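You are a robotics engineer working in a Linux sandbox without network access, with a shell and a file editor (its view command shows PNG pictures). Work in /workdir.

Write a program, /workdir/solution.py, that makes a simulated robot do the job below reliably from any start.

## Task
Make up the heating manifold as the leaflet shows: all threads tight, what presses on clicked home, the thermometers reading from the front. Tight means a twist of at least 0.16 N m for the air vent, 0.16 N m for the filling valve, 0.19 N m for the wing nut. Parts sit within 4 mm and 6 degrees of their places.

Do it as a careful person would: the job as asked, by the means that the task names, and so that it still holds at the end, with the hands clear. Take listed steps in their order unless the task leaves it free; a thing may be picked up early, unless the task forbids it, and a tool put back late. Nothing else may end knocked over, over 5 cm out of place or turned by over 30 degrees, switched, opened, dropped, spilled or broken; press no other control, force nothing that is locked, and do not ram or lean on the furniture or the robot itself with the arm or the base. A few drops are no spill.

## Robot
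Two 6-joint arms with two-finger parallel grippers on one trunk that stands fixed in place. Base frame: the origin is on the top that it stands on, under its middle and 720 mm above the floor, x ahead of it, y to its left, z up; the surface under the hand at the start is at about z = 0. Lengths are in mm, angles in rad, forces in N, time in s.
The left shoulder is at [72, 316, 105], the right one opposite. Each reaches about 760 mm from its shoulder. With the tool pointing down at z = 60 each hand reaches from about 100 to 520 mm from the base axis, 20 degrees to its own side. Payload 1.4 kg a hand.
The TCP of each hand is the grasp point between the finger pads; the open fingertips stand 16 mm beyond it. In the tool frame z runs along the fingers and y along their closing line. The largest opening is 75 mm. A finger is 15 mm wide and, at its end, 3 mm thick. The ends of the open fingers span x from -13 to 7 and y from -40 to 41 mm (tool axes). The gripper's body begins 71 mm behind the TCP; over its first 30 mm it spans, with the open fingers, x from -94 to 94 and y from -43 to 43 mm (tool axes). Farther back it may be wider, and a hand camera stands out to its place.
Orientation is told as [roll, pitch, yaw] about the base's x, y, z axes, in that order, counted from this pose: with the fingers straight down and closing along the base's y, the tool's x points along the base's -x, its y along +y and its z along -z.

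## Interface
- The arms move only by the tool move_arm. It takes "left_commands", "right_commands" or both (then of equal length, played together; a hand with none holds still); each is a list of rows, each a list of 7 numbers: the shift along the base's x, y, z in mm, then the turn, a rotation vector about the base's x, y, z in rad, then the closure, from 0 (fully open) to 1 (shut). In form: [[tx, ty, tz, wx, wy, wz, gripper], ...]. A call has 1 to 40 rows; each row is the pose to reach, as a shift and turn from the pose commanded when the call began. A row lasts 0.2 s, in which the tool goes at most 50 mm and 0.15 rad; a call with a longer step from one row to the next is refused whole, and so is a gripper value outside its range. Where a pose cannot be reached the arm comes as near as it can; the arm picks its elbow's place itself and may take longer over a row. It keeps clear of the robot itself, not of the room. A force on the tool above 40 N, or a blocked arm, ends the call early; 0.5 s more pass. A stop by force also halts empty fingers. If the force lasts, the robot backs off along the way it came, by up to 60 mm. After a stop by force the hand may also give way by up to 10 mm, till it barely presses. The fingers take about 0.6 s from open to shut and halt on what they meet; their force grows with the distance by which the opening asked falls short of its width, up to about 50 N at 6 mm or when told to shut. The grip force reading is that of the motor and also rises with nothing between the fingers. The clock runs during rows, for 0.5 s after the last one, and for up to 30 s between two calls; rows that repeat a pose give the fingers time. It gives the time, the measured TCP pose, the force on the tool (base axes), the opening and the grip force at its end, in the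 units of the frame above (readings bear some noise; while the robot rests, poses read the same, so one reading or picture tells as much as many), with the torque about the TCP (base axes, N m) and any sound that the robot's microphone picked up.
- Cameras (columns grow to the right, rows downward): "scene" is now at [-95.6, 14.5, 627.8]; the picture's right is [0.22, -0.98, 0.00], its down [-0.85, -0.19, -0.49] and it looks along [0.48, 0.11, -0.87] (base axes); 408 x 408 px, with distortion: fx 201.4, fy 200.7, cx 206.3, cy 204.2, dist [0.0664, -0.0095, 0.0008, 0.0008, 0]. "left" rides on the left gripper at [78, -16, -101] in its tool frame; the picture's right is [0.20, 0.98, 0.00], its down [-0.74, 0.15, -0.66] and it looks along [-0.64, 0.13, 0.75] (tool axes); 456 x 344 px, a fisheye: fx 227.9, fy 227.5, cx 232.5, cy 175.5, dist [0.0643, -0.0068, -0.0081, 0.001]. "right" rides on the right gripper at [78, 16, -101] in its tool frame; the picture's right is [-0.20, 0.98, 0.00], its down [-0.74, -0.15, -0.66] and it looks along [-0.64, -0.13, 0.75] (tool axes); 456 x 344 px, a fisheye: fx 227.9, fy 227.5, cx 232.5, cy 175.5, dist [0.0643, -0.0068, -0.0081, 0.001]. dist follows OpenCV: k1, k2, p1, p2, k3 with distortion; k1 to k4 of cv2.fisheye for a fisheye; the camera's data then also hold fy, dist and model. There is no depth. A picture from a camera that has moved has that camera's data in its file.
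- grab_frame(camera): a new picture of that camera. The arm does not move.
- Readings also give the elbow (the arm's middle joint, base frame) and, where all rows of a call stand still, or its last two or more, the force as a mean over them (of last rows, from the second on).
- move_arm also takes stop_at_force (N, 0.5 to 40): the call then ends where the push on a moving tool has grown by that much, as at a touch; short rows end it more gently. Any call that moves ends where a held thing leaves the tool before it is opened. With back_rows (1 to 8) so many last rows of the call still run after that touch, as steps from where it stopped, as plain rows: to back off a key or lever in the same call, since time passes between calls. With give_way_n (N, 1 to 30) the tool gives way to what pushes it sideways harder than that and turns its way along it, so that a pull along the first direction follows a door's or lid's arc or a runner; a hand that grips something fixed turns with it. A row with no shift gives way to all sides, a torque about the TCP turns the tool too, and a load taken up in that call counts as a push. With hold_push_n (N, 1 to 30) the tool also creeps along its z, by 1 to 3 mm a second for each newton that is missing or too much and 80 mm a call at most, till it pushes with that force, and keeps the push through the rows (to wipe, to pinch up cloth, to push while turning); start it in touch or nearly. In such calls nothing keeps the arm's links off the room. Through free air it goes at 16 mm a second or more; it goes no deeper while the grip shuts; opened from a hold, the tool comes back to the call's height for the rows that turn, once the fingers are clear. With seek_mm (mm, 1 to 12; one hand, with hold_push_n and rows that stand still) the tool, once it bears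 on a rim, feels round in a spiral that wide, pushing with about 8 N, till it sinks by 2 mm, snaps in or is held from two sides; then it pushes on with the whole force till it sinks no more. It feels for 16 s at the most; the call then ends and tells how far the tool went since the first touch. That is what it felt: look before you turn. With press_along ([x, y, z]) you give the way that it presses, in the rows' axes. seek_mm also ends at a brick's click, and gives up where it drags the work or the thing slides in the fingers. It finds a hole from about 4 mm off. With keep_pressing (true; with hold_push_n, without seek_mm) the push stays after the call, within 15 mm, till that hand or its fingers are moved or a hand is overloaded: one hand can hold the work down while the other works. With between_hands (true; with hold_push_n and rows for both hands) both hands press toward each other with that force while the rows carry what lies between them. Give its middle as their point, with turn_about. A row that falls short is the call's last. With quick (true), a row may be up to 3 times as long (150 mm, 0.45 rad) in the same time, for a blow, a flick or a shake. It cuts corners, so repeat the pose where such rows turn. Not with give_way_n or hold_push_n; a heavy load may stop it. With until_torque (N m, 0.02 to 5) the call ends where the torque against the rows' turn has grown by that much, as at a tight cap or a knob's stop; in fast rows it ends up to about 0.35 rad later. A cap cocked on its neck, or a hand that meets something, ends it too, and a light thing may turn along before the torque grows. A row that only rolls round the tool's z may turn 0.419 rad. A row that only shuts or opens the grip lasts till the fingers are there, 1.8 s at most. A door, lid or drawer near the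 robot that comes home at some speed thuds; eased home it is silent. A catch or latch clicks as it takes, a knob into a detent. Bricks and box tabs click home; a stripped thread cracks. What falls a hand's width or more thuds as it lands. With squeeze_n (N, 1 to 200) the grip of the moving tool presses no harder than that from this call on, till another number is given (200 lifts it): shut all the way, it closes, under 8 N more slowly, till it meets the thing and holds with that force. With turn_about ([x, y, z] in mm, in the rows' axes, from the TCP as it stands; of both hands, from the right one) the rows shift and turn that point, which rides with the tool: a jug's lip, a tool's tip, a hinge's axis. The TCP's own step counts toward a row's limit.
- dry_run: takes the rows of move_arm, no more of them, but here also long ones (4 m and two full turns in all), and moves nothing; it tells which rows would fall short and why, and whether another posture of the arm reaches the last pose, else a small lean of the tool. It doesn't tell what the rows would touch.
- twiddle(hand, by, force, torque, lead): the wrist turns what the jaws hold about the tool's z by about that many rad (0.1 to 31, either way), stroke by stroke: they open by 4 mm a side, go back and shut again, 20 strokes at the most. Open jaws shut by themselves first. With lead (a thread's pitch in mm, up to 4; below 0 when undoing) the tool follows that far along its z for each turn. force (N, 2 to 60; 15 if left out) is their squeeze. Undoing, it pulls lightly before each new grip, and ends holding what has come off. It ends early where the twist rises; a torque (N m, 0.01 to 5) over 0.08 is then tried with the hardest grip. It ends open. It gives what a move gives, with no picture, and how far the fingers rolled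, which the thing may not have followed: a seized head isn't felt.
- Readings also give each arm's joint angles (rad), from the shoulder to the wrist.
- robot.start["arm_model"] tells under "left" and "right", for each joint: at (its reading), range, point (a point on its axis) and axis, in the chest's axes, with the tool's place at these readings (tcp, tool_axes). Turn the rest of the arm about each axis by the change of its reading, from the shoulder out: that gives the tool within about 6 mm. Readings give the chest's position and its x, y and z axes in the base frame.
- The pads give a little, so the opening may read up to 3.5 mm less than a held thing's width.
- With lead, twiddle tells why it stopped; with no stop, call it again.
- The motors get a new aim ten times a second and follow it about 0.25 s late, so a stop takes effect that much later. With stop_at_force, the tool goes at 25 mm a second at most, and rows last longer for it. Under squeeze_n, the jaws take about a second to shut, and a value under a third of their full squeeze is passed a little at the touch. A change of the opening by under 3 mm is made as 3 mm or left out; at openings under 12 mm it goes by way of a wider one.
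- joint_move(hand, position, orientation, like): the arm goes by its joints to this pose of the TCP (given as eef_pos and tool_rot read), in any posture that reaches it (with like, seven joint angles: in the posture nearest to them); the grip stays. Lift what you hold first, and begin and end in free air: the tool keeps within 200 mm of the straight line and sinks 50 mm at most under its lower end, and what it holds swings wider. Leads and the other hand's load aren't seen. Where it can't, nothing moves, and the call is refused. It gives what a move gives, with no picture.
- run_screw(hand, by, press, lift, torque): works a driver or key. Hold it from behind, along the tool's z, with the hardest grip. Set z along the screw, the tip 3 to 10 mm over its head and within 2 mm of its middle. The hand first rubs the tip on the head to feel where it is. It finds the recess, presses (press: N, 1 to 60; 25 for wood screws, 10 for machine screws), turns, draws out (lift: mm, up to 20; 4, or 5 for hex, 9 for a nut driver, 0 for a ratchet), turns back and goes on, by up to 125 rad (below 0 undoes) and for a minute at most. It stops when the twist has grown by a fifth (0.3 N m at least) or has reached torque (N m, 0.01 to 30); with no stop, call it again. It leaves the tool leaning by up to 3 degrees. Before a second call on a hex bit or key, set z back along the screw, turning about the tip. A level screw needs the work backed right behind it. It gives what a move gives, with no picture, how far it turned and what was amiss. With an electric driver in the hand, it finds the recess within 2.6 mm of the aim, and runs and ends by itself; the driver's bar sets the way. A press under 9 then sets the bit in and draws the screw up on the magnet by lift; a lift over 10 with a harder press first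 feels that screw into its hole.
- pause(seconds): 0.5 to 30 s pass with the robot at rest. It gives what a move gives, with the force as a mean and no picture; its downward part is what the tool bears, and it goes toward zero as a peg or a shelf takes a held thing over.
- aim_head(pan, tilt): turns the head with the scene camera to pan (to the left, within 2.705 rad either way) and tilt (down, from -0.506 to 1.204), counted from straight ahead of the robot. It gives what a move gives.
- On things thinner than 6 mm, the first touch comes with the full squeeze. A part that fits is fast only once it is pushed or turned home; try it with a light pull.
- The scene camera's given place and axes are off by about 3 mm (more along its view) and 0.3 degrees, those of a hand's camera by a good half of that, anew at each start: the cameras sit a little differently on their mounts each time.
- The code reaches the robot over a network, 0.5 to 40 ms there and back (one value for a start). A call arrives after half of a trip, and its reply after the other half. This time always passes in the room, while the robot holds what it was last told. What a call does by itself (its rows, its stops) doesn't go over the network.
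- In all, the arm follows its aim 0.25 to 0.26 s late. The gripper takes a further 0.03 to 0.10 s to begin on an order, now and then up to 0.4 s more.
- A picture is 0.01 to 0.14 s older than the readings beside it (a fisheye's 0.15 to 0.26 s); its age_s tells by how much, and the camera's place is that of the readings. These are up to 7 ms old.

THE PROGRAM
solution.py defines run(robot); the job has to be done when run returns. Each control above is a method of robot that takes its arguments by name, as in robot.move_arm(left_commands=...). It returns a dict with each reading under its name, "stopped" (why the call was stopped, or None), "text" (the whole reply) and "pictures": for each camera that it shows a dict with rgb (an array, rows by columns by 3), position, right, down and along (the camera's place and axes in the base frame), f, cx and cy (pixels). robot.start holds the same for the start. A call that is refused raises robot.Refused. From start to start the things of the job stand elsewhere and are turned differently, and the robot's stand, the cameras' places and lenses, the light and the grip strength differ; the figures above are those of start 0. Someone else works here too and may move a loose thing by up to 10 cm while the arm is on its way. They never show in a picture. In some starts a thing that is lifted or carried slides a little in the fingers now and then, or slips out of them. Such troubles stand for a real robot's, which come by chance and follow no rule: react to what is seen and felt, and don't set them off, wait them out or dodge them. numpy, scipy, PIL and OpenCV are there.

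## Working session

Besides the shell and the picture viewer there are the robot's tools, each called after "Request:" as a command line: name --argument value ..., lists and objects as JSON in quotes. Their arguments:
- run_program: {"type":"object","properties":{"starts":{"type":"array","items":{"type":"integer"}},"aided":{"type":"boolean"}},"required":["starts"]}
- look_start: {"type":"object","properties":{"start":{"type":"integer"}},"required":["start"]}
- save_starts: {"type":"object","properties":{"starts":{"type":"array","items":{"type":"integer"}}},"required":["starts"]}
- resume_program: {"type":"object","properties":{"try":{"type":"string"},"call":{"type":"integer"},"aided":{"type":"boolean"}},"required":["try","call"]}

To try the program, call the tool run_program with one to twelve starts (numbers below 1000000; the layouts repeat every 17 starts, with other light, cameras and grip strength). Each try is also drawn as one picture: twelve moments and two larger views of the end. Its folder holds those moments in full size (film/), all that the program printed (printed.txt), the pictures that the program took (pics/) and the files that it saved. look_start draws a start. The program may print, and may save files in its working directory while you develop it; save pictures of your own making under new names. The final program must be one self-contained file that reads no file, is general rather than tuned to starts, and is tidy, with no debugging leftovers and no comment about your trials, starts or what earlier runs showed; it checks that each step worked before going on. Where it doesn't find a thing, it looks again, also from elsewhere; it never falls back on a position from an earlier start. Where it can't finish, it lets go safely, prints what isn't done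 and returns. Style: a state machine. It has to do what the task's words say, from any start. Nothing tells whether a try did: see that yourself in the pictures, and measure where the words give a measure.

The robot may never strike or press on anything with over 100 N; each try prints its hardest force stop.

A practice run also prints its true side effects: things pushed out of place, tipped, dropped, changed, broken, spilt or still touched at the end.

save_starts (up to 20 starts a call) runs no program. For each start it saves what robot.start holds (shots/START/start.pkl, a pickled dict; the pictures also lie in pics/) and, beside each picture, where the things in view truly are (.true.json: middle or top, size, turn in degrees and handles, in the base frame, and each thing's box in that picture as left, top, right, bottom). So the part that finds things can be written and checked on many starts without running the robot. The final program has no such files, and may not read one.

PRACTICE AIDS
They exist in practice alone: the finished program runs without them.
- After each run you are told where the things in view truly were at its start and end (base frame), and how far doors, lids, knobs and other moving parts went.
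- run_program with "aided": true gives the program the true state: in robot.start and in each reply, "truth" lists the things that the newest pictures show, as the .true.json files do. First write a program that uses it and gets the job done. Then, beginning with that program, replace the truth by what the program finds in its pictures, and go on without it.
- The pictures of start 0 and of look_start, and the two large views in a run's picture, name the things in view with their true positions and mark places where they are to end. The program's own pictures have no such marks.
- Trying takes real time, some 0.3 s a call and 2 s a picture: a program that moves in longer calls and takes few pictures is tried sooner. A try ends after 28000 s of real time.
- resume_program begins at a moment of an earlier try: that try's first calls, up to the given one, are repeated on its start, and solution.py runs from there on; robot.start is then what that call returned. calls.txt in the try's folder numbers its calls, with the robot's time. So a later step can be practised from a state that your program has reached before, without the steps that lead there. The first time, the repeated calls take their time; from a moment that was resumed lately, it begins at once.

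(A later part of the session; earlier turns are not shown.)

```bash
cd /workdir; cat src/k_join.py src/l_job.py
```

```text
# -------------------------------------------------------------------------------------- joining parts

STROKE = np.array([spin(EZ, -0.1 * k) for k in range(45)])
STRAINED, TIGHT = 0.36, 0.6


def upright(T):
    return shift(*T[:3, 3]) @ spin(EZ, heading(T[:3, 0]))


class Joining(Handling):
    """Fitting parts to the manifold."""

    def __init__(self, robot):
        super().__init__(robot)
        self.built = None, None

    def manifold(self):
        """The shape of the plate with all that sits on it."""
        plate, mounted = self.room.plate, self.room.mounted()
        key = [part.pose.tobytes() for part in mounted]
        if key != self.built[0]:
            self.built = key, Shape([solid for body in [plate] + mounted
                                     for solid in moved(body.shape.solids, inverse(plate.pose) @ body.pose)], 4)
        return self.built[1]

    def shift_manifold(self, T):
        """Takes note that the plate lies at T."""
        step = shift(z=-T[2, 3]) @ upright(T) @ inverse(self.room.plate.pose)
        log('   SHIFT', difference(step @ self.room.plate.pose, self.room.plate.pose))
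        for body in [self.room.plate] + self.room.mounted():
            body.pose = step @ body.pose

    def find_manifold(self):
        """Looks with the head's camera whether the plate has been moved."""
        for arm in self.arms:
            self.park(arm)
        covered = any(part.kind.name == 'blue bar' for part in self.room.mounted())
        key = (-BAR_X, 140, BAR_Z + BLOCK_TOP) if covered else (-BAR_X, 60, PLATE_TOP)
        found = self.find_fixture(self.head_sweep(0.0, []), self.manifold(), key, BLUE, [15, 15, 2, 0.005, 0.005, 0.1],
                                  (5, 3, 2, 1.5), 0.55)
        if found is not None and length(difference(found.pose, self.room.plate.pose) / np.repeat([8, 0.04], 3)) > 1:
            self.shift_manifold(found.pose)

    def sight_place(self, picture, place):
        """Where the picture shows this place to be, in the frame of the arm's readings; None if it can't be made out."""
        room, arm = self.room, picture.arm
        hand = picture.hand + ([] if arm.load is None else [(arm.load.shape, inverse(arm.mount) @ arm.held)])
        others = hand + in_camera(picture, [body for body in room.bodies(room.plate) if body.place is None])
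        T = inverse(picture.pose) @ room.plate.pose
        starts = [T] + [T @ shift(*step) for step in np.vstack([np.eye(3), -np.eye(3)]) * 7]
        prior = information([5] * 3 + [0.015] * 3, lever=-T[:3, 3])
        fit = fit_widely(picture, self.manifold(), starts, prior, others, WIDE_SPANS, T, 0.7)
        off = difference(picture.pose @ fit.pose, room.plate.pose)
        log('   manifold sup', fit.support, 'n', fit.count, 'off', off)
        if fit.support < 0.45 or fit.count < 60:
            return None
        if fit.support > 0.6 and fit.count > 150 and (length(off[:2]) > 6 or abs(off[5]) > 0.025):
            self.shift_manifold(picture.pose @ fit.pose)
        if place.base is None:
            return picture.pose @ fit.pose @ place.local
        bar = place.base.part
        T = fit.pose @ inverse(room.plate.pose) @ bar.pose
        around = hand + [(body.shape, T @ inverse(bar.pose) @ body.pose) for body in room.bodies(bar)]
        prior = information([1.5, 1.5, 0.4, 0.002, 0.01, 0.006], T[:3, :3])
        fit = fit_edges(picture, bar.shape, T, prior, around, spans=(4, 2.5, 2))
        log('   base sup', fit.support, 'n', fit.count, 'off', difference(inverse(T) @ fit.pose, np.eye(4)))
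        return picture.pose @ (fit.pose if fit.support > 0.5 else T) @ place.local

    def sight_seat(self, arm, place, doubting=False):
        """Takes a picture and measures the load and its seat in it."""
        picture = arm.look()
        self.measure_hold(arm, picture, doubting)
        seen = self.sight_place(picture, place)
        if seen is None and place.seen is None:
            raise Unseen('the manifold cannot be made out')
        place.seen = place.seen if seen is None else seen @ place.turn
        log('   SEEN', difference(arm.tool() @ arm.held, place.seen), 'view', heading(picture.pose[:3, 2]) - heading(self.room.plate.pose[:3, 0]))

    @staticmethod
    def above(arm, place):
        """How far the load is above its seat."""
        return (arm.tool() @ arm.held - place.seen)[2, 3]

    def entered(self, arm, place):
        """Looks whether the load has gone onto its seat, rather than resting on the rim."""
        self.sight_seat(arm, place)
        aside = length((arm.tool() @ arm.held - place.seen)[:2, 3])
        return aside < 5 and self.above(arm, place) < (4.5 if place.kind.joint == 'lay' else place.kind.entry - 2.5)

    def put_on(self, arm, place):
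        """Brings the load over its seat and lowers it on, feeling for the way where it lands on the rim."""
        kind, place.seen = place.kind, None
        place.turn = kind.turns[self.carry(arm, place.pose(self.room.plate) @ kind.turns, True, kind.entry + 22)]
        slack = np.array([0.5, 0.5, 2, 0.025, 0.025, 0.5 if len(kind.turns) > 2 else 0.012 if kind.dial else 0.008])

        def over_rim(aside=(0, 0)):
            return shift(*aside, kind.entry - 1) @ place.seen @ inverse(arm.held)

        def lower():
            foot = arm.held[:3, 3]
            if kind.entry < 10 or arm.lower(place.seen[2, 3] + kind.entry - 9, foot) < 4:
                arm.lower(place.seen[2, 3] - 2, foot)
            log('  lowered', difference(arm.tool() @ arm.held, place.seen), 'F', arm.push)

        self.sight_seat(arm, place)
        arm.approach(over_rim(), arm.held[:3, 3], slack, 9)
        for attempt in range(6):
            aside = 1.2 * (attempt > 1) * np.array([cos(2.4 * attempt), sin(2.4 * attempt)])
            for look in range(3):
                self.sight_seat(arm, place, attempt > 0 and look == 0)
                start = arm.correction(over_rim(aside), arm.held[:3, 3], slack)[1]
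                miss = arm.steer(over_rim(aside), arm.held[:3, 3], slack)
                log('  steered', miss, 'from', start)
                if length(miss[:2]) < 1.2 and length(start[:2]) < 4:
                    break
            arm.heard = ''
            lower()
            if self.entered(arm, place):
                return
            miss = (place.seen - arm.tool() @ arm.held)[:2, 3]
            if length(miss) < 5:
                arm.scrub(arm.held[:3, 3], 2.0 + 0.3 * attempt, 0.015 * (len(kind.turns) < 3 and not kind.dial), heading(miss))
                lower()
                if self.entered(arm, place):
                    return
            arm.rise(max(kind.entry + 9 - self.above(arm, place), 6))
            arm.anchor()
        raise Trouble(f'the {kind.name} does not go onto its place')

    def press_home(self, arm, place):
        """Presses the load till it snaps; says whether it is home."""
        for most in (28, 32, 35):
            if arm.snapped():
                break
            arm.bear_down(arm.held[:3, 3], most)
            if not self.entered(arm, place) and not arm.snapped():
                place.part.place = place.part = None
                raise Trouble(f'the {place.kind.name} sits on the rim')
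        return arm.snapped()

    def strokes(self, arm, T, grips):
        """For a part at T and each grasp: the postures of a clockwise stroke, and how many of them can be reached."""
        q = arm.joints((T @ STROKE)[None] @ grips[:, None])
        smooth = np.abs(np.diff(q, axis=1, prepend=q[:, :1])).max(2) < 0.4
        return q, np.cumprod((leeway(q) > 0.06) & (q[..., 2] > 0.5) & smooth, 1).sum(1)

    def clear_part(self, arm, part, q, opening):
        """How many of these postures, from the first on, leave the hand clear of all but the part."""
        return int(np.cumprod(self.room.clearance(arm, q, opening, part) > 1.5).sum())

    def stroke(self, arm, T, push, pace):
        """Turns the load, which stands at T, clockwise as far as the wrist goes, pace at a time, or till it is tight.

        Gives the angle, and whether it has come tight.
        """
        grip = inverse(T) @ arm.tool()
        (q,), (count,) = self.strokes(arm, T, grip[None])
        limit, point = 0.1 * (self.clear_part(arm, arm.load, q[:count], arm.width) - 1), apply(inverse(grip), 10 * EZ)
        angle, strained, rec = 0.0, 0, []
        while angle < limit and strained < 4 and not (strained > 1 and arm.twist > TIGHT):
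            end = min(limit, angle + (0.04 if strained else pace))
            tools = np.array([T @ spin(EZ, -a) @ grip for a in np.linspace(angle, end, math.ceil((end - angle) / 0.11) + 1)])
            q = arm.joints(tools)
            ways = np.tanh(np.diff(q, axis=0) / (0.04 * (end - angle) / (len(q) - 1)))
            arm.send([arm.aim_for(p, way) + arm.lead(p, -push * EZ, point) for p, way in zip(q[1:], ways)], rest=1)
            angle, lag = end, difference(arm.tool(), tools[-1])[5]
            strained = strained + 1 if arm.twist > STRAINED or lag > 0.06 else 0
            rec.append('%d/%d' % (lag * 1000, arm.twist * 100))
        log('   stroke', angle, 'of', limit, 'lag/M', ' '.join(rec), 'w', arm.width, arm.heard)
        tight = strained > 3 or strained > 1 and arm.twist > TIGHT
        arm.send([arm.aim_for(arm.q, 0)], rest=2)
        return angle, tight

    def wind_back(self, arm, T):
        """Lets go of the load, which stands at T, turns the hand back and takes hold of it again."""
        part, kind, old = arm.load, arm.load.kind, inverse(T) @ arm.tool()
        usable = np.nonzero(~kind.loose & (kind.grasps[:, 2, 2] < -0.85))[0]
        grips, opening = kind.grasps[usable], min(kind.size[:2].max() + 24, OPEN)
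        q, count = self.strokes(arm, T, grips)
        merit = (np.minimum(count, 38) - 30 * (1 + grips[:, 2, 2]) - 8 * np.ptp(q[:, :25, :3], axis=1).sum(1)
                 - 14 * (kind.widths[usable] < kind.widths[0]) - 50 * (count < 5))
        for k in np.argsort(-merit)[:12]:
            back = (heading(grips[k][:3, 1]) - heading(old[:3, 1]) + 0.8) % (2 * pi) - 0.8
            rest = difference(spin(EZ, -back) @ grips[k], old)
            path = arm.joints(np.array([shift(z=min(8, 60 * t)) @ T @ spin(EZ, t * back) @ nudged(old, t * rest)
                                        for t in np.linspace(0, 1, 14)[1:]]))
            if leeway(path).min() > 0 and self.clear_part(arm, part, np.r_[path, q[k, :1]], opening) > len(path):
                break
        else:
            raise Trouble(f'there is no room to turn the {kind.name}')
        arm.load, part.pose = None, T
        arm.grip(opening)
        arm.follow(path)
        arm.anchor()
        arm.steer(T @ grips[k], PAD, GRASP_SLACK, 4)
        arm.lower(apply(T @ grips[k], PAD)[2], PAD)
        arm.grip(0)
        log('   regrip back %.2f tilt %.2f' % (back, math.acos(-grips[k][2, 2])), difference(arm.tool(), T @ grips[k]), 'w', arm.width)
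        if abs(arm.width - kind.widths[usable[k]] + 1) > 5:
            raise Trouble(f'the fingers did not close on the {kind.name} as they should')
        arm.load, arm.held = part, inverse(arm.tool()) @ T

    def screw_home(self, arm, place):
        """Turns the load, stroke by stroke, till it is tight; says whether it is."""
        def standing():
            T = upright(arm.tool() @ arm.held)
            return shift(*(place.seen - T)[:2, 3]) @ T

        total, low = 0.0, 0.0
        for number in range(40):
            height = self.above(arm, place)
            pace = 0.7 if height > 4 and number else 0.3 if place.kind.round else 0.2
            angle, tight = self.stroke(arm, standing(), 6 if number < 2 else 2, pace)
            self.sight_seat(arm, place)
            if number == 0 and self.above(arm, place) > place.kind.entry - 2.5:
                place.part.place = place.part = None
                raise Trouble(f'the {place.kind.name} sits on the rim')
            total, low = total + angle, low + angle * (height < 2)
            log('   turned', total, 'above', self.above(arm, place), 'tight', tight)
            if tight and self.above(arm, place) < 3 or low > 25:
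                return tight
            self.wind_back(arm, standing())
        return False

    def measure_seated(self, part, picture):
        """How a part that has been left on the manifold lies, relative to its place; None if it isn't made out there."""
        room, place = self.room, part.place
        seen = self.sight_place(picture, place)
        seen = inverse(picture.pose) @ (place.seen if seen is None else seen @ place.turn)
        to_camera = seen @ inverse(place.pose(room.plate) @ place.turn)
        others = picture.hand + [(body.shape, to_camera @ body.pose) for body in room.bodies(part)]
        starts = [to_camera @ shift(z=z) @ part.pose for z in (0, 4, place.kind.entry)]
        fit = max((fit_widely(picture, part.shape, [T @ turn for T in starts], information([3, 3, 3, 0.05, 0.05, 0.05]), others,
                              (8, 5, 3, 2, 2)) for turn in part.kind.mix_ups), key=lambda fit: fit.count)
        T = inverse(picture.pose @ seen) @ dial_upright(part, picture, picture.pose @ fit.pose)
        log('   seated', part.kind.name, 'sup', fit.support, 'n', fit.count, 'off', difference(place.turn @ T, place.turn))
        return T if fit.support > 0.4 and fit.count > 10 else None


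# --------------------------------------------------------------------------------------------- the job

MOST_TRIES, MOST_SETBACKS = 14, 90


class Job(Joining):
    """The state machine. Each state is a method that gives the next one; any Trouble leads to recover.

    survey -> clear -> choose -> pick -> offer -> fasten -> check -> choose ... -> finish
    A part that is in the way, or can't be fitted as it lies, goes by set_down; one that is not found is sought in search.
    """

    def __init__(self, robot):
        super().__init__(robot)
        self.places = leaflet_places()
        self.place = self.move = self.trouble = None
        self.setbacks, self.in_a_row, self.shifts, self.searched = 0, 0, 0, set()

    def run(self, state=None):
        state = state or self.survey
        while state is not None:
            try:
                log('STATE', state.__name__)
                state = state()
            except (Trouble, self.robot.Refused) as trouble:
                say('trouble:', trouble)
                log('TROUBLE', trouble)
                self.trouble, self.setbacks, self.in_a_row = trouble, self.setbacks + 1, self.in_a_row + 1
                state = self.recover if self.setbacks < MOST_SETBACKS and self.in_a_row < 8 else self.finish

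    def survey(self):
        self.take_stock()
        return self.clear

    def clear(self):
        """Moves parts away from where the bars will overhang the plate."""
        room = self.room
        for part in room.loose() * (not room.mounted()):
            margin = 8 if 'bar' in part.kind.name or part.kind is self.places[0].kind else 32
            if part.merit > 0.2 and self.shifts < 10 and room.from_bars(apply(part.pose, part.kind.hull)).min() < margin:
                self.place = next(place for place in self.places if place.kind is part.kind)
                self.move, self.shifts = self.planner.plan(part, self.place.pose(room.plate), 1), self.shifts + 1
                log('CLEAR', part.kind.name, part.middle, self.move and self.move.cost)
                if self.move is not None:
                    return self.pick
        return self.choose

    def choose(self):
        """Takes up the leaflet's next step and plans the next move for it."""
        room = self.room
        place = next((place for place in self.places if not place.done and place.tries < MOST_TRIES), None)
        if place is None or place.base is not None and not place.base.done:
            return self.finish
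        if place is not self.place:
            self.planner.barred = []
        self.place, self.in_a_row = place, 0
        place.tries += 1
        parts = [place.part] if place.part else sorted(room.loose(place.kind), key=lambda part: -part.merit)
        parts = [part for part in parts if part.merit > 0.2] or parts[:place.kind in self.searched]
        self.move = None
        for part in sorted(parts, key=lambda part: length(part.middle - room.plate.pose[:3, 3]) - 400 * min(part.merit, 0.5)):
            move = self.planner.plan(part, place.pose(room.plate))
            if move is not None and (self.move is None or move.cost < self.move.cost):
                self.move = move
            if self.move is not None and self.move.cost < REGRASP_COST + 2:
                break
        if self.move is not None:
            m = self.move
            log('PLAN', place.label, m.part.middle, 'merit', m.part.merit, m.arm.hand, 'cost', m.cost, 'final', m.stops is None, 'tilt', angle_between((m.part.pose @ m.part.kind.grasps[m.number])[:3, 2], -EZ))
            return self.pick
        log('NO PLAN', place.label, [part.middle for part in parts])
        self.planner.barred = []
        self.places.sort(key=lambda other: (other.step, other is place))
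        for part in parts:
            if part.place is None:
                self.forget(part, part.middle)
        return self.search

    def search(self):
        self.look_for(self.place.kind, self.trail)
        self.searched.add(self.place.kind)
        self.place.tries += 2 * (not self.room.loose(self.place.kind))
        return self.choose

    def pick(self):
        arm, part = self.move.arm, self.move.part
        self.take_hold(self.move)
        self.in_a_row = 0
        if part.place is not None:
            arm.heard = ''
            self.sight_seat(arm, self.place)
            return self.fasten
        arm.rise(HOVER)
        self.measure_hold(arm, arm.look())
        return self.offer if self.move.stops is None else self.set_down

    def set_down(self):
        self.lay_down(self.move.arm, self.move.stops)
        return self.clear

    def offer(self):
        self.put_on(self.move.arm, self.place)
        self.place.part, self.move.part.place = self.move.part, self.place
        return self.fasten

    def fasten(self):
        arm, place = self.move.arm, self.place
        if place.kind.joint == 'lay':
            place.fast = True
        else:
            place.fast = self.press_home(arm, place) if place.kind.joint == 'press' else self.screw_home(arm, place)
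        self.let_go(arm, self.left_at(arm))
        return self.check

    def left_at(self, arm):
        """Where the load stands on its place."""
        place = self.place
        turn = heading((inverse(place.seen) @ arm.tool() @ arm.held)[:3, 0]) * (place.kind.joint == 'screw')
        return shift(z=max(0, self.above(arm, place)) * (not place.fast)) @ place.pose(self.room.plate) @ place.turn @ spin(EZ, turn)

    def check(self):
        """Looks at the part that has just been left on the manifold, and decides whether the step is done."""
        place, part = self.place, self.place.part
        seat = place.pose(self.room.plate) @ place.turn
        T = self.measure_seated(part, self.move.arm.look())
        if T is not None and place.kind.joint == 'lay':
            place.fast = length(T[:3, 3]) < 4.5 and length(difference(T, np.eye(4))[3:]) < 0.1
        elif T is not None:
            place.fast &= length(T[:2, 3]) < 8 and angle_between(T[:3, 2], EZ) < 0.2
        if place.fast:
            place.done = True
            if T is not None and not place.kind.round:
                part.pose = seat @ shift(*T[:2, 3] * ('bar' in place.label)) @ spin(EZ, heading(T[:3, 0]))
            say('done:', place.label)
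            log('DONE', place.label)
        elif T is None:
            self.forget(part, part.middle)
        else:
            part.pose = seat @ T
            if place.kind.joint == 'lay' or T[2, 3] > place.kind.entry - 2:
                part.place = place.part = None
            place.tries += 2
        return self.choose

    def recover(self):
        """Frees the arms after a setback, and goes on from what the hand then holds."""
        for arm in self.arms:
            part, place = arm.load, self.place
            if part is not None and part.place is not None:
                if self.above(arm, place) < place.kind.entry - 1 or arm.width < 3:
                    place.fast = arm.snapped()
                    part.pose, arm.load = self.left_at(arm), None
                else:
                    part.place = place.part = None
            if arm.load is None and place is not None and place.part is not None and arm is self.move.arm and not place.done:
                arm.back_off(HOVER, max(arm.opening, place.kind.widths[0] + 16))
                return self.check
            if arm.adrift:
                arm.back_off(30, 0 if arm.load else max(arm.opening, arm.width + 16))
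            if arm.load is not None and arm.width < 3:
                self.forget(part, arm.tool()[:3, 3])
                arm.load = None
        if not self.calibrated:
            return self.survey
        if isinstance(self.trouble, Unseen):
            self.planner.barred.append((self.move.arm, self.move.arm.q))
            self.find_manifold()
        if self.move is None or self.move.arm.load is None:
            return self.clear
        if self.move.stops is None and self.in_a_row < 2 and not isinstance(self.trouble, NoWay):
            return self.offer
        self.move.stops = self.refuges(self.move.part)
        return self.set_down

    def refuges(self, part):
        """Poses on the bench in which the load would lie as it did when it was taken up."""
        T = part.settled(part.middle + EZ)
        stops = self.planner.stations(part, [shift(*-T[:2, 3]) @ T])[0][0]
        if self.in_a_row > 3:
            self.planner.barred = []
        return np.r_[stops, T[None]] if self.room.from_bars(T[:3, 3]) > 40 else stops

    def finish(self):
        """Takes the hands clear, with nothing in them, and says what is not done."""
        for arm in self.arms:
            try:
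                if arm.load is not None and arm.load.place is None:
                    self.lay_down(arm, self.refuges(arm.load))
                elif arm.load is not None or arm.adrift:
                    arm.load = None
                    arm.back_off(HOVER, arm.width + 16)
                self.park(arm)
            except (Trouble, self.robot.Refused) as trouble:
                say('trouble:', trouble)
        undone = [place.label for place in self.places if not place.done]
        say('not done: ' + ', '.join(undone) if undone else 'the manifold is made up')


def run(robot):
    Job(robot).run()
```

```bash
cd /workdir; cat src/g_room.py
```

```text
# ------------------------------------------------------------------------- what is known of the bench

HEAD_POST = np.array([(0.0, 0.0, 0.0), (-96.0, 14.0, 628.0)])
PARKED = np.array([-1.0, -0.15, 1.25, 1.1, pi / 2, 0.0])


class Body:
    """A thing on the bench. A part has a kind, and a place once it sits on the manifold.

    picture and fit tell how it was first seen, failures lists the hands and tool poses that didn't get hold of it,
    and dial_read says whether a thermometer's heading is known.
    """

    def __init__(self, shape, T, kind=None, merit=0.0):
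        self.shape, self.pose, self.kind, self.merit = shape, T, kind, merit
        self.place = self.picture = self.fit = None
        self.views, self.failures, self.dial_read = [], [], False

    @property
    def middle(self):
        return apply(self.pose, self.kind.middle)

    @property
    def rest(self):
        return min(self.kind.rests, key=lambda rest: abs(math.acos(rest[2, 2]) - angle_between(self.pose[:3, 2], EZ)))

    def overlaps(self, other):
        points = apply(inverse(self.pose) @ other.pose, other.kind.skin[0])
        return (self.shape.distance(points, 5.0) < 3).mean() > 0.22 or length(self.middle - other.middle) < 18

    def settled(self, eye, floor=0.0):
        """Its pose, levelled and slid along the line of sight from eye till it rests at the height floor."""
        axis = 0 if self.rest is self.kind.rests[0] else 2
        rest, ray = shift(z=floor) @ self.rest, self.middle - eye
        middle = apply(rest, self.kind.middle)
        yaw = heading(self.pose[:3, axis]) - heading(rest[:3, axis])
        return shift(*(eye + ray * (middle[2] - eye[2]) / ray[2])) @ spin(EZ, yaw) @ shift(*-middle) @ rest


class Place:
    """Where a part of this kind goes, in this step of the leaflet: on the plate, or on the bar that has the place base.

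    turn is the way round that the part is put, seen its seat as last seen, in the frame of an arm's readings.
    """

    def __init__(self, step, name, base, x, y, z, label=None):
        self.step, self.kind, self.base, self.local, self.label = step, KINDS[name], base, shift(x, y, z), label or name
        self.part, self.turn, self.seen = None, np.eye(4), None
        self.fast, self.done, self.tries = False, False, 0

    def pose(self, plate):
        if self.base is None:
            return plate.pose @ self.local
        return (self.base.part.pose if self.base.done else self.base.pose(plate)) @ self.local


def leaflet_places():
    """The places of all parts, in the leaflet's order."""
    red, blue = Place(3, 'red bar', None, BAR_X, 0, BAR_Z), Place(3, 'blue bar', None, -BAR_X, 0, BAR_Z)
    places = [Place(2, 'control unit', None, UNIT_X, 0, PLATE_TOP), red, blue]
    for step, name, z in ((4, 'clamp', CLAMP_Z), (5, 'wing nut', CLAMP_Z + CLAMP_TOP)):
        places += [Place(step, name, None, 0, -side * STUD_Y, z, f'{hand} {name}') for hand, side in SIDE.items()]
    for step, name, bar in ((6, 'flow meter', red), (7, 'actuator', blue)):
        places += [Place(step, name, bar, 0, y, BAR_TOP, f'{name} {k + 1}') for k, y in enumerate(CIRCUITS)]
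    ends = ((8, 'red thermometer', red, 1), (8, 'blue thermometer', blue, 1), (9, 'filling valve', blue, -1), (9, 'air vent', red, -1))
    return places + [Place(step, name, bar, 0, side * END_Y, BLOCK_TOP) for step, name, bar, side in ends]


def in_camera(picture, bodies):
    return [(body.shape, inverse(picture.pose) @ body.pose) for body in bodies]


def segment_distance(p, a, b):
    t = np.clip(((p - a) * (b - a)).sum(-1) / ((b - a) ** 2).sum(-1), 0, 1)
    return np.linalg.norm(p - a - t[..., None] * (b - a), axis=-1)


class Sweep:
    """A picture made ready for searching: a grid of rays, and which of them none of the bodies accounts for.

    Without bodies it only serves to measure.
    """

    def __init__(self, picture, bodies):
        self.picture, self.pitch = picture, 3 if picture.fisheye else 1
        self.uv = np.stack(np.meshgrid(*[np.arange(0, n, self.pitch) for n in picture.size]), -1)
        self.open = picture.inside(self.uv)
        if bodies is not None:
            self.rays = picture.rays(self.uv.reshape(-1, 2))
            self.hide(picture.hand + in_camera(picture, bodies))

    def hide(self, bodies):
        index = np.nonzero(self.open.ravel())[0]
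        self.open.ravel()[index[first_hit(bodies, self.rays[index])[1] >= 0]] = False

    def shows(self, uv):
        x, y = (np.clip(np.rint(uv[..., k] / self.pitch).astype(int), 0, self.open.shape[1 - k] - 1) for k in (0, 1))
        return self.open[y, x]

    def spots(self, colour, height, wanted, pitch):
        """Places on the bench where a point at this height would show in this colour."""
        picture = self.picture
        rays = self.rays[(self.open & (picture.suit(self.uv, colour) > 0.45)).ravel()] @ picture.pose[:3, :3].T
        rays = rays[rays[:, 2] < -0.35]
        p = picture.pose[:3, 3] + rays * (height - picture.pose[2, 3]) / rays[:, 2:]
        return np.unique(np.rint(p[wanted(p)] * (1, 1, 0) / pitch), axis=0) * pitch

    def scores(self, skin, T, spots):
        """For a shape at T above each spot: the area that shows in the right colours, and its share of all."""
        picture, (point, normal, colour, area) = self.picture, skin
        point, normal, camera = apply(T, point), normal @ T[:3, :3].T, inverse(picture.pose)
        facing = unit(picture.pose[:3, 3] - spots) @ normal.T
        centre = apply(camera, spots).astype(np.float32)[:, None]
        uv, rim = (picture.pixels(centre + (p @ camera[:3, :3].T).astype(np.float32)) for p in (point, point + 5 * normal))
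        front = np.maximum(facing, 0) * (colour != ANY)
        right = (front * self.shows(uv) * (2 * picture.suit(uv, colour) - 1)).sum(1)
        spill = ((np.abs(facing) < 0.3) * self.shows(rim) * picture.suit(rim, colour)).sum(1)
        return (right - 0.5 * spill) * area, right / (front.sum(1) + 1e-6)

    def guesses(self, skin, rest, key, colour, yaws, wanted, pitch=5.0, count=6, apart=20.0):
        """The likeliest poses of a shape that rests in this way, by colour alone; two headings for each place."""
        key = apply(rest, key)
        spots = self.spots(colour, key[2], wanted, pitch)
        if not len(spots):
            return []
        turns = [spin(EZ, yaw) @ shift(-key[0], -key[1]) @ rest for yaw in yaws]
        if len(spots) > 60 and len(turns) > 1:
            rough = [column[::4] for column in skin[:3]] + [skin[3]]
            best = np.max([self.scores(rough, T, spots)[0] for T in turns], 0)
            spots = spots[np.argsort(-best)[:max(60, 25 * count)]]
        score, share = np.array([self.scores(skin, T, spots) for T in turns]).transpose(1, 0, 2)
        found = []
        for _ in range(count):
            turn, spot = np.unravel_index(np.argmax(score), score.shape)
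            if score[turn, spot] <= 0:
                break
            near = np.linalg.norm(spots - spots[spot], axis=1) < apart
            other = np.where(np.outer(np.abs(wrap(yaws - yaws[turn])) > 1, near), score, -np.inf)
            pairs = [(turn, spot), np.unravel_index(np.argmax(other), score.shape)]
            pairs = pairs[:1 + (other.max() > 0.5 * score[turn, spot])]
            found += [shift(*spots[s]) @ turns[t] for t, s in pairs if share[t, s] > 0.12]
            score[:, near] = -np.inf
        return found

    def parts(self, kind, wanted, bodies, count=6, floor=0.0, pitch=5.0):
        """Parts of this kind that the picture may show, the most convincing first."""
        picture, found = self.picture, []
        others = picture.hand + in_camera(picture, bodies)
        for rest, (key, colour) in itertools.product(kind.rests, kind.keys):
            span = pi if len(kind.turns) == 2 else 2 * pi
            yaws = np.arange(0, span, min(pi / 12, 12 / kind.size.max()))
            yaws = yaws[:1] if kind.round and rest is kind.rests[0] else yaws
            for T in self.guesses(kind.skin, shift(z=floor) @ rest, key, colour, yaws, wanted, pitch, count):
                part = self.measure(kind, T, others, spans=(7, 4, 2.5, 2) if picture.fisheye else (3, 2, 1.5))
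                if part.merit > 0.12:
                    found.append(part)
        return sorted(found, key=lambda part: -part.merit)

    def measure(self, kind, T, others, spans):
        """The part fitted to the picture from the resting pose T on, with a merit from 0 to 1."""
        picture = self.picture
        roll = 0.2 if abs(T[2, 2]) < 0.5 else 0.01
        along = unit(np.cross(np.cross(EZ, T[:3, 2]), EZ)) if roll > 0.1 else EX
        axes = picture.pose[:3, :3].T @ np.array([along, np.cross(EZ, along), EZ]).T
        T = inverse(picture.pose) @ T
        prior = information([12, 12, 2.0, roll, 0.06 if len(kind.rests) > 2 else 0.015, 0.3], axes, T[:3, :3] @ kind.middle)
        fit = fit_edges(picture, kind.shape, T, prior, others, spans=spans)
        T = kind.levelled(picture.pose @ fit.pose)
        spot = T[None, :3, 3] * (1, 1, 0)
        share = self.scores(kind.skin, shift(*-spot[0]) @ T, spot)[1][0]
        for patch in kind.patches:
            share *= 0.15 + 0.85 * ramp(self.scores(patch, shift(*-spot[0]) @ T, spot)[1][0], -0.7, -0.1)
        if CHROME in kind.shape.colour:
            share *= (ramp(share, 0.1, 0.55) * ramp(fit.bare, 0.2, 0.7) * min(1.0, fit.count / 36)) ** 2
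        part = Body(kind.shape, T, kind, fit.support ** 2 * math.sqrt(max(share, 0)) * min(1.0, fit.count / 18))
        part.picture, part.fit = picture, fit
        return part


def colour_share(picture, kind, T, others):
    """How well what shows of a part at T (camera axes) suits its colours, and how much of it shows."""
    point, normal, colour, _ = kind.skin
    p = apply(T, point)
    front, uv = np.maximum(-(unit(p) * (normal @ T[:3, :3].T)).sum(1), 0) * (colour != ANY), picture.pixels(p)
    shown = front * picture.inside(uv) * (first_hit([(kind.shape, T)] + others, unit(p))[0] > np.linalg.norm(p, axis=1) - 1.5)
    return shown @ picture.suit(uv, colour) / (shown.sum() + 1e-6), shown.sum() / front.sum()


def dial_heading(picture, T):
    """The pose of a thermometer, turned so that its x axis points to the top of the dial, and how clear that is."""
    r, a = np.meshgrid(np.arange(2, 16.1, 0.5), np.radians(np.arange(360)), indexing='ij')
    x, y = r * np.cos(a), r * np.sin(a)
    p = apply(inverse(picture.pose) @ T, np.stack([x, y, 0 * x + DIAL_TOP], -1))
    seen = first_hit(picture.hand, unit(p.reshape(-1, 3)))[0].reshape(r.shape) > np.linalg.norm(p, axis=-1)
    uv = picture.pixels(p)
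    light = picture.colour_at(uv).min(-1)
    ink = np.clip(1 - light / np.median(light, 1, keepdims=True), 0, 0.5) * seen
    ticks = (r > 12.5) * (np.abs(wrap(a)) < 2.3) * np.exp(-(r * wrap(a, pi / 6)) ** 2)
    text = np.exp(-((x + 9) / 3.3) ** 4 - (y / 4.8) ** 4)
    needle = (r < 10.5) * np.exp(-(r * wrap(a - 1.49)) ** 2)
    marks = (2 * ticks + 0.5 * text + needle) * np.sqrt(r)
    marks, ink = (v - v.mean(1, keepdims=True) for v in (marks, ink * np.sqrt(r)))
    match = np.fft.irfft((np.fft.rfft(ink) * np.fft.rfft(marks).conj()).sum(0)) / (length(ink) * length(marks) + 1e-9)
    return T @ spin(EZ, np.radians(np.argmax(match))), float(match.max()) * (picture.inside(uv).mean() > 0.97)


class Room:
    """The plate, the leaflet, the parts and the two arms, and how much room they leave.

    phantoms are parts that were thought to be seen but were not there on a closer look.
    """

    def __init__(self, arms):
        self.arms, self.parts, self.phantoms = arms, [], []
        self.plate = self.leaflet = None

    def bodies(self, without=None):
        carried = [arm.load for arm in self.arms]
        return [body for body in [self.plate, self.leaflet] + self.parts
                if body is not None and body is not without and body not in carried]

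    def gap(self, points, without=None, reach=45.0, bench=True):
        """Distance of points from the bench and what stands on it."""
        gap = np.minimum(points[:, 2], reach) if bench else np.full(len(points), reach)
        for body in self.bodies(without):
            radius = length(body.shape.high - body.shape.low) / 2 + reach
            centre = apply(body.pose, (body.shape.high + body.shape.low) / 2)
            near = np.nonzero(((points - centre) ** 2).sum(1) < radius ** 2)[0]
            if len(near):
                gap[near] = np.minimum(gap[near], body.shape.distance(apply(inverse(body.pose), points[near]), reach))
        return gap

    def robot_gap(self, arm, points, centres):
        """Distance of points (n, m, 3) from the head's post, the arm's own base and upper arm, and the other arm."""
        shoulder, elbow = centres[:, None, 0], centres[:, None, 1]
        limbs = [(*HEAD_POST, 48), (shoulder, elbow, 32), (shoulder, shoulder + EZ, 54)]
        for other in self.arms:
            limbs.append((arm_base(other.hand) * (1, 1, 0), arm_base(other.hand) * (1, 1, 0.75), 60 if other is arm else 50))
            if other is not arm:
                T, chain = other.tool(PARKED, links=True)
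                chain = [*chain, T[:3, 3]]
                limbs += [(a, b, r) for a, b, r in zip(chain, chain[1:], (70, 55, 45, 125))]
        return np.min([segment_distance(points, a, b) - r for a, b, r in limbs], 0)

    def clearance(self, arm, q, opening, without=None, load=None, tips=0.0):
        """For each posture in q, the least gap between the arm, with its load (points, tool axes), and all else.

        tips is allowed in addition between the fingers and the bench top.
        """
        if not len(q):
            return np.zeros(0)
        T, centres = arm.tool(q, links=True)
        balls = hand_balls(arm.hand, round(opening))
        if load is not None:
            balls = np.vstack([balls, np.c_[load, np.zeros(len(load))]])
        points, radius = apply(T, balls[:, :3]), balls[:, 3]
        own = (self.robot_gap(arm, points, centres) - radius).min(1)
        if self.plate is not None:
            studs = apply(inverse(T) @ self.plate.pose, STUD_TIPS).reshape(-1, 3)
            gap = hand_shape(round(opening)).distance(studs, 65.0) - 4 - 5 * ramp(-studs[:, 2], 25, 45)
            own = np.minimum(own, gap.reshape(len(q), -1).min(1))
        t = np.array([0.3, 0.6, 1.0])[:, None]
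        links = np.concatenate([centres[:, 1:2] + t * (centres[:, 2:3] - centres[:, 1:2]), centres[:, 3:]], 1)
        own = np.minimum(own, (segment_distance(links, *HEAD_POST) - 85).min(1))
        points, radius = np.concatenate([points, links], 1), np.r_[radius, np.full(4, 36.0)]
        gap = self.gap(points.reshape(-1, 3), without, 55.0).reshape(len(q), -1)
        gap = np.where((gap == points[..., 2]) & (radius == 0), gap + tips, gap)
        return np.minimum(own, (gap - radius).min(1))

    def on_bench(self, p):
        """Which points lie where a loose part could be, within the arms' reach and before the leaflet."""
        flat = p[:, :2]
        reach = np.min([np.linalg.norm(flat - arm_base(hand)[:2], axis=1) for hand in SIDE], 0)
        ok = (reach < 730) & (reach > 60) & (flat[:, 0] > 40) & (np.abs(flat[:, 1]) < 720)
        if self.leaflet is not None:
            local = apply(inverse(self.leaflet.pose), p)
            ok &= (local[:, 0] < 0) | (np.abs(local[:, 1]) > 211)
        return ok & (np.linalg.norm(flat, axis=1) > 60)

    def from_bars(self, p):
        """How far points lie outside the patch of bench that the two bars cover in the end."""
        local = apply(inverse(self.plate.pose), p)[..., :2] - (0, 9)
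        return np.linalg.norm(np.maximum(np.abs(local) - (76, 191), 0), axis=-1)

    def floor(self, p):
        return PLATE_TOP * (self.plate.shape.distance(apply(inverse(self.plate.pose), p * (1, 1, 0))[None])[0] < 0.5)

    def loose(self, kind=None):
        return [part for part in self.parts if part.place is None and kind in (None, part.kind)]

    def mounted(self):
        return [part for part in self.bodies() if part.place is not None]

    def doubted(self, part):
        return any(other.kind is part.kind and length(other.middle - part.middle) < 30 for other in self.phantoms)

    def add(self, found):
        """Takes in newly seen parts; of two that claim the same room, the more convincing one stays."""
        for part in found:
            part.merit *= 0.4 if self.doubted(part) else 1
            rivals = [other for other in self.parts if other.overlaps(part) or part.overlaps(other)]
            twin = next((other for other in rivals if other.kind is part.kind and other.rest is part.rest), part)
            part.views = twin.views
            if part.merit > 0.6 and part.kind.size.max() < 120 and all(view is not part.picture for view, _ in part.views):
                part.views.append((part.picture, apply(part.fit.pose, part.kind.middle)))
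            if all(other.place is None and other.merit < part.merit for other in rivals):
                self.parts = [other for other in self.parts if other not in rivals] + [part]

    def keep_best(self):
        """Forgets unconvincing parts of each kind of which too many were seen."""
        ranked = sorted(self.parts, key=lambda part: (part.place is None, -part.merit))
        self.parts = [part for kind in KINDS.values() for rank, part in enumerate(p for p in ranked if p.kind is kind)
                      if rank < kind.count or part.merit > 0.4]
```

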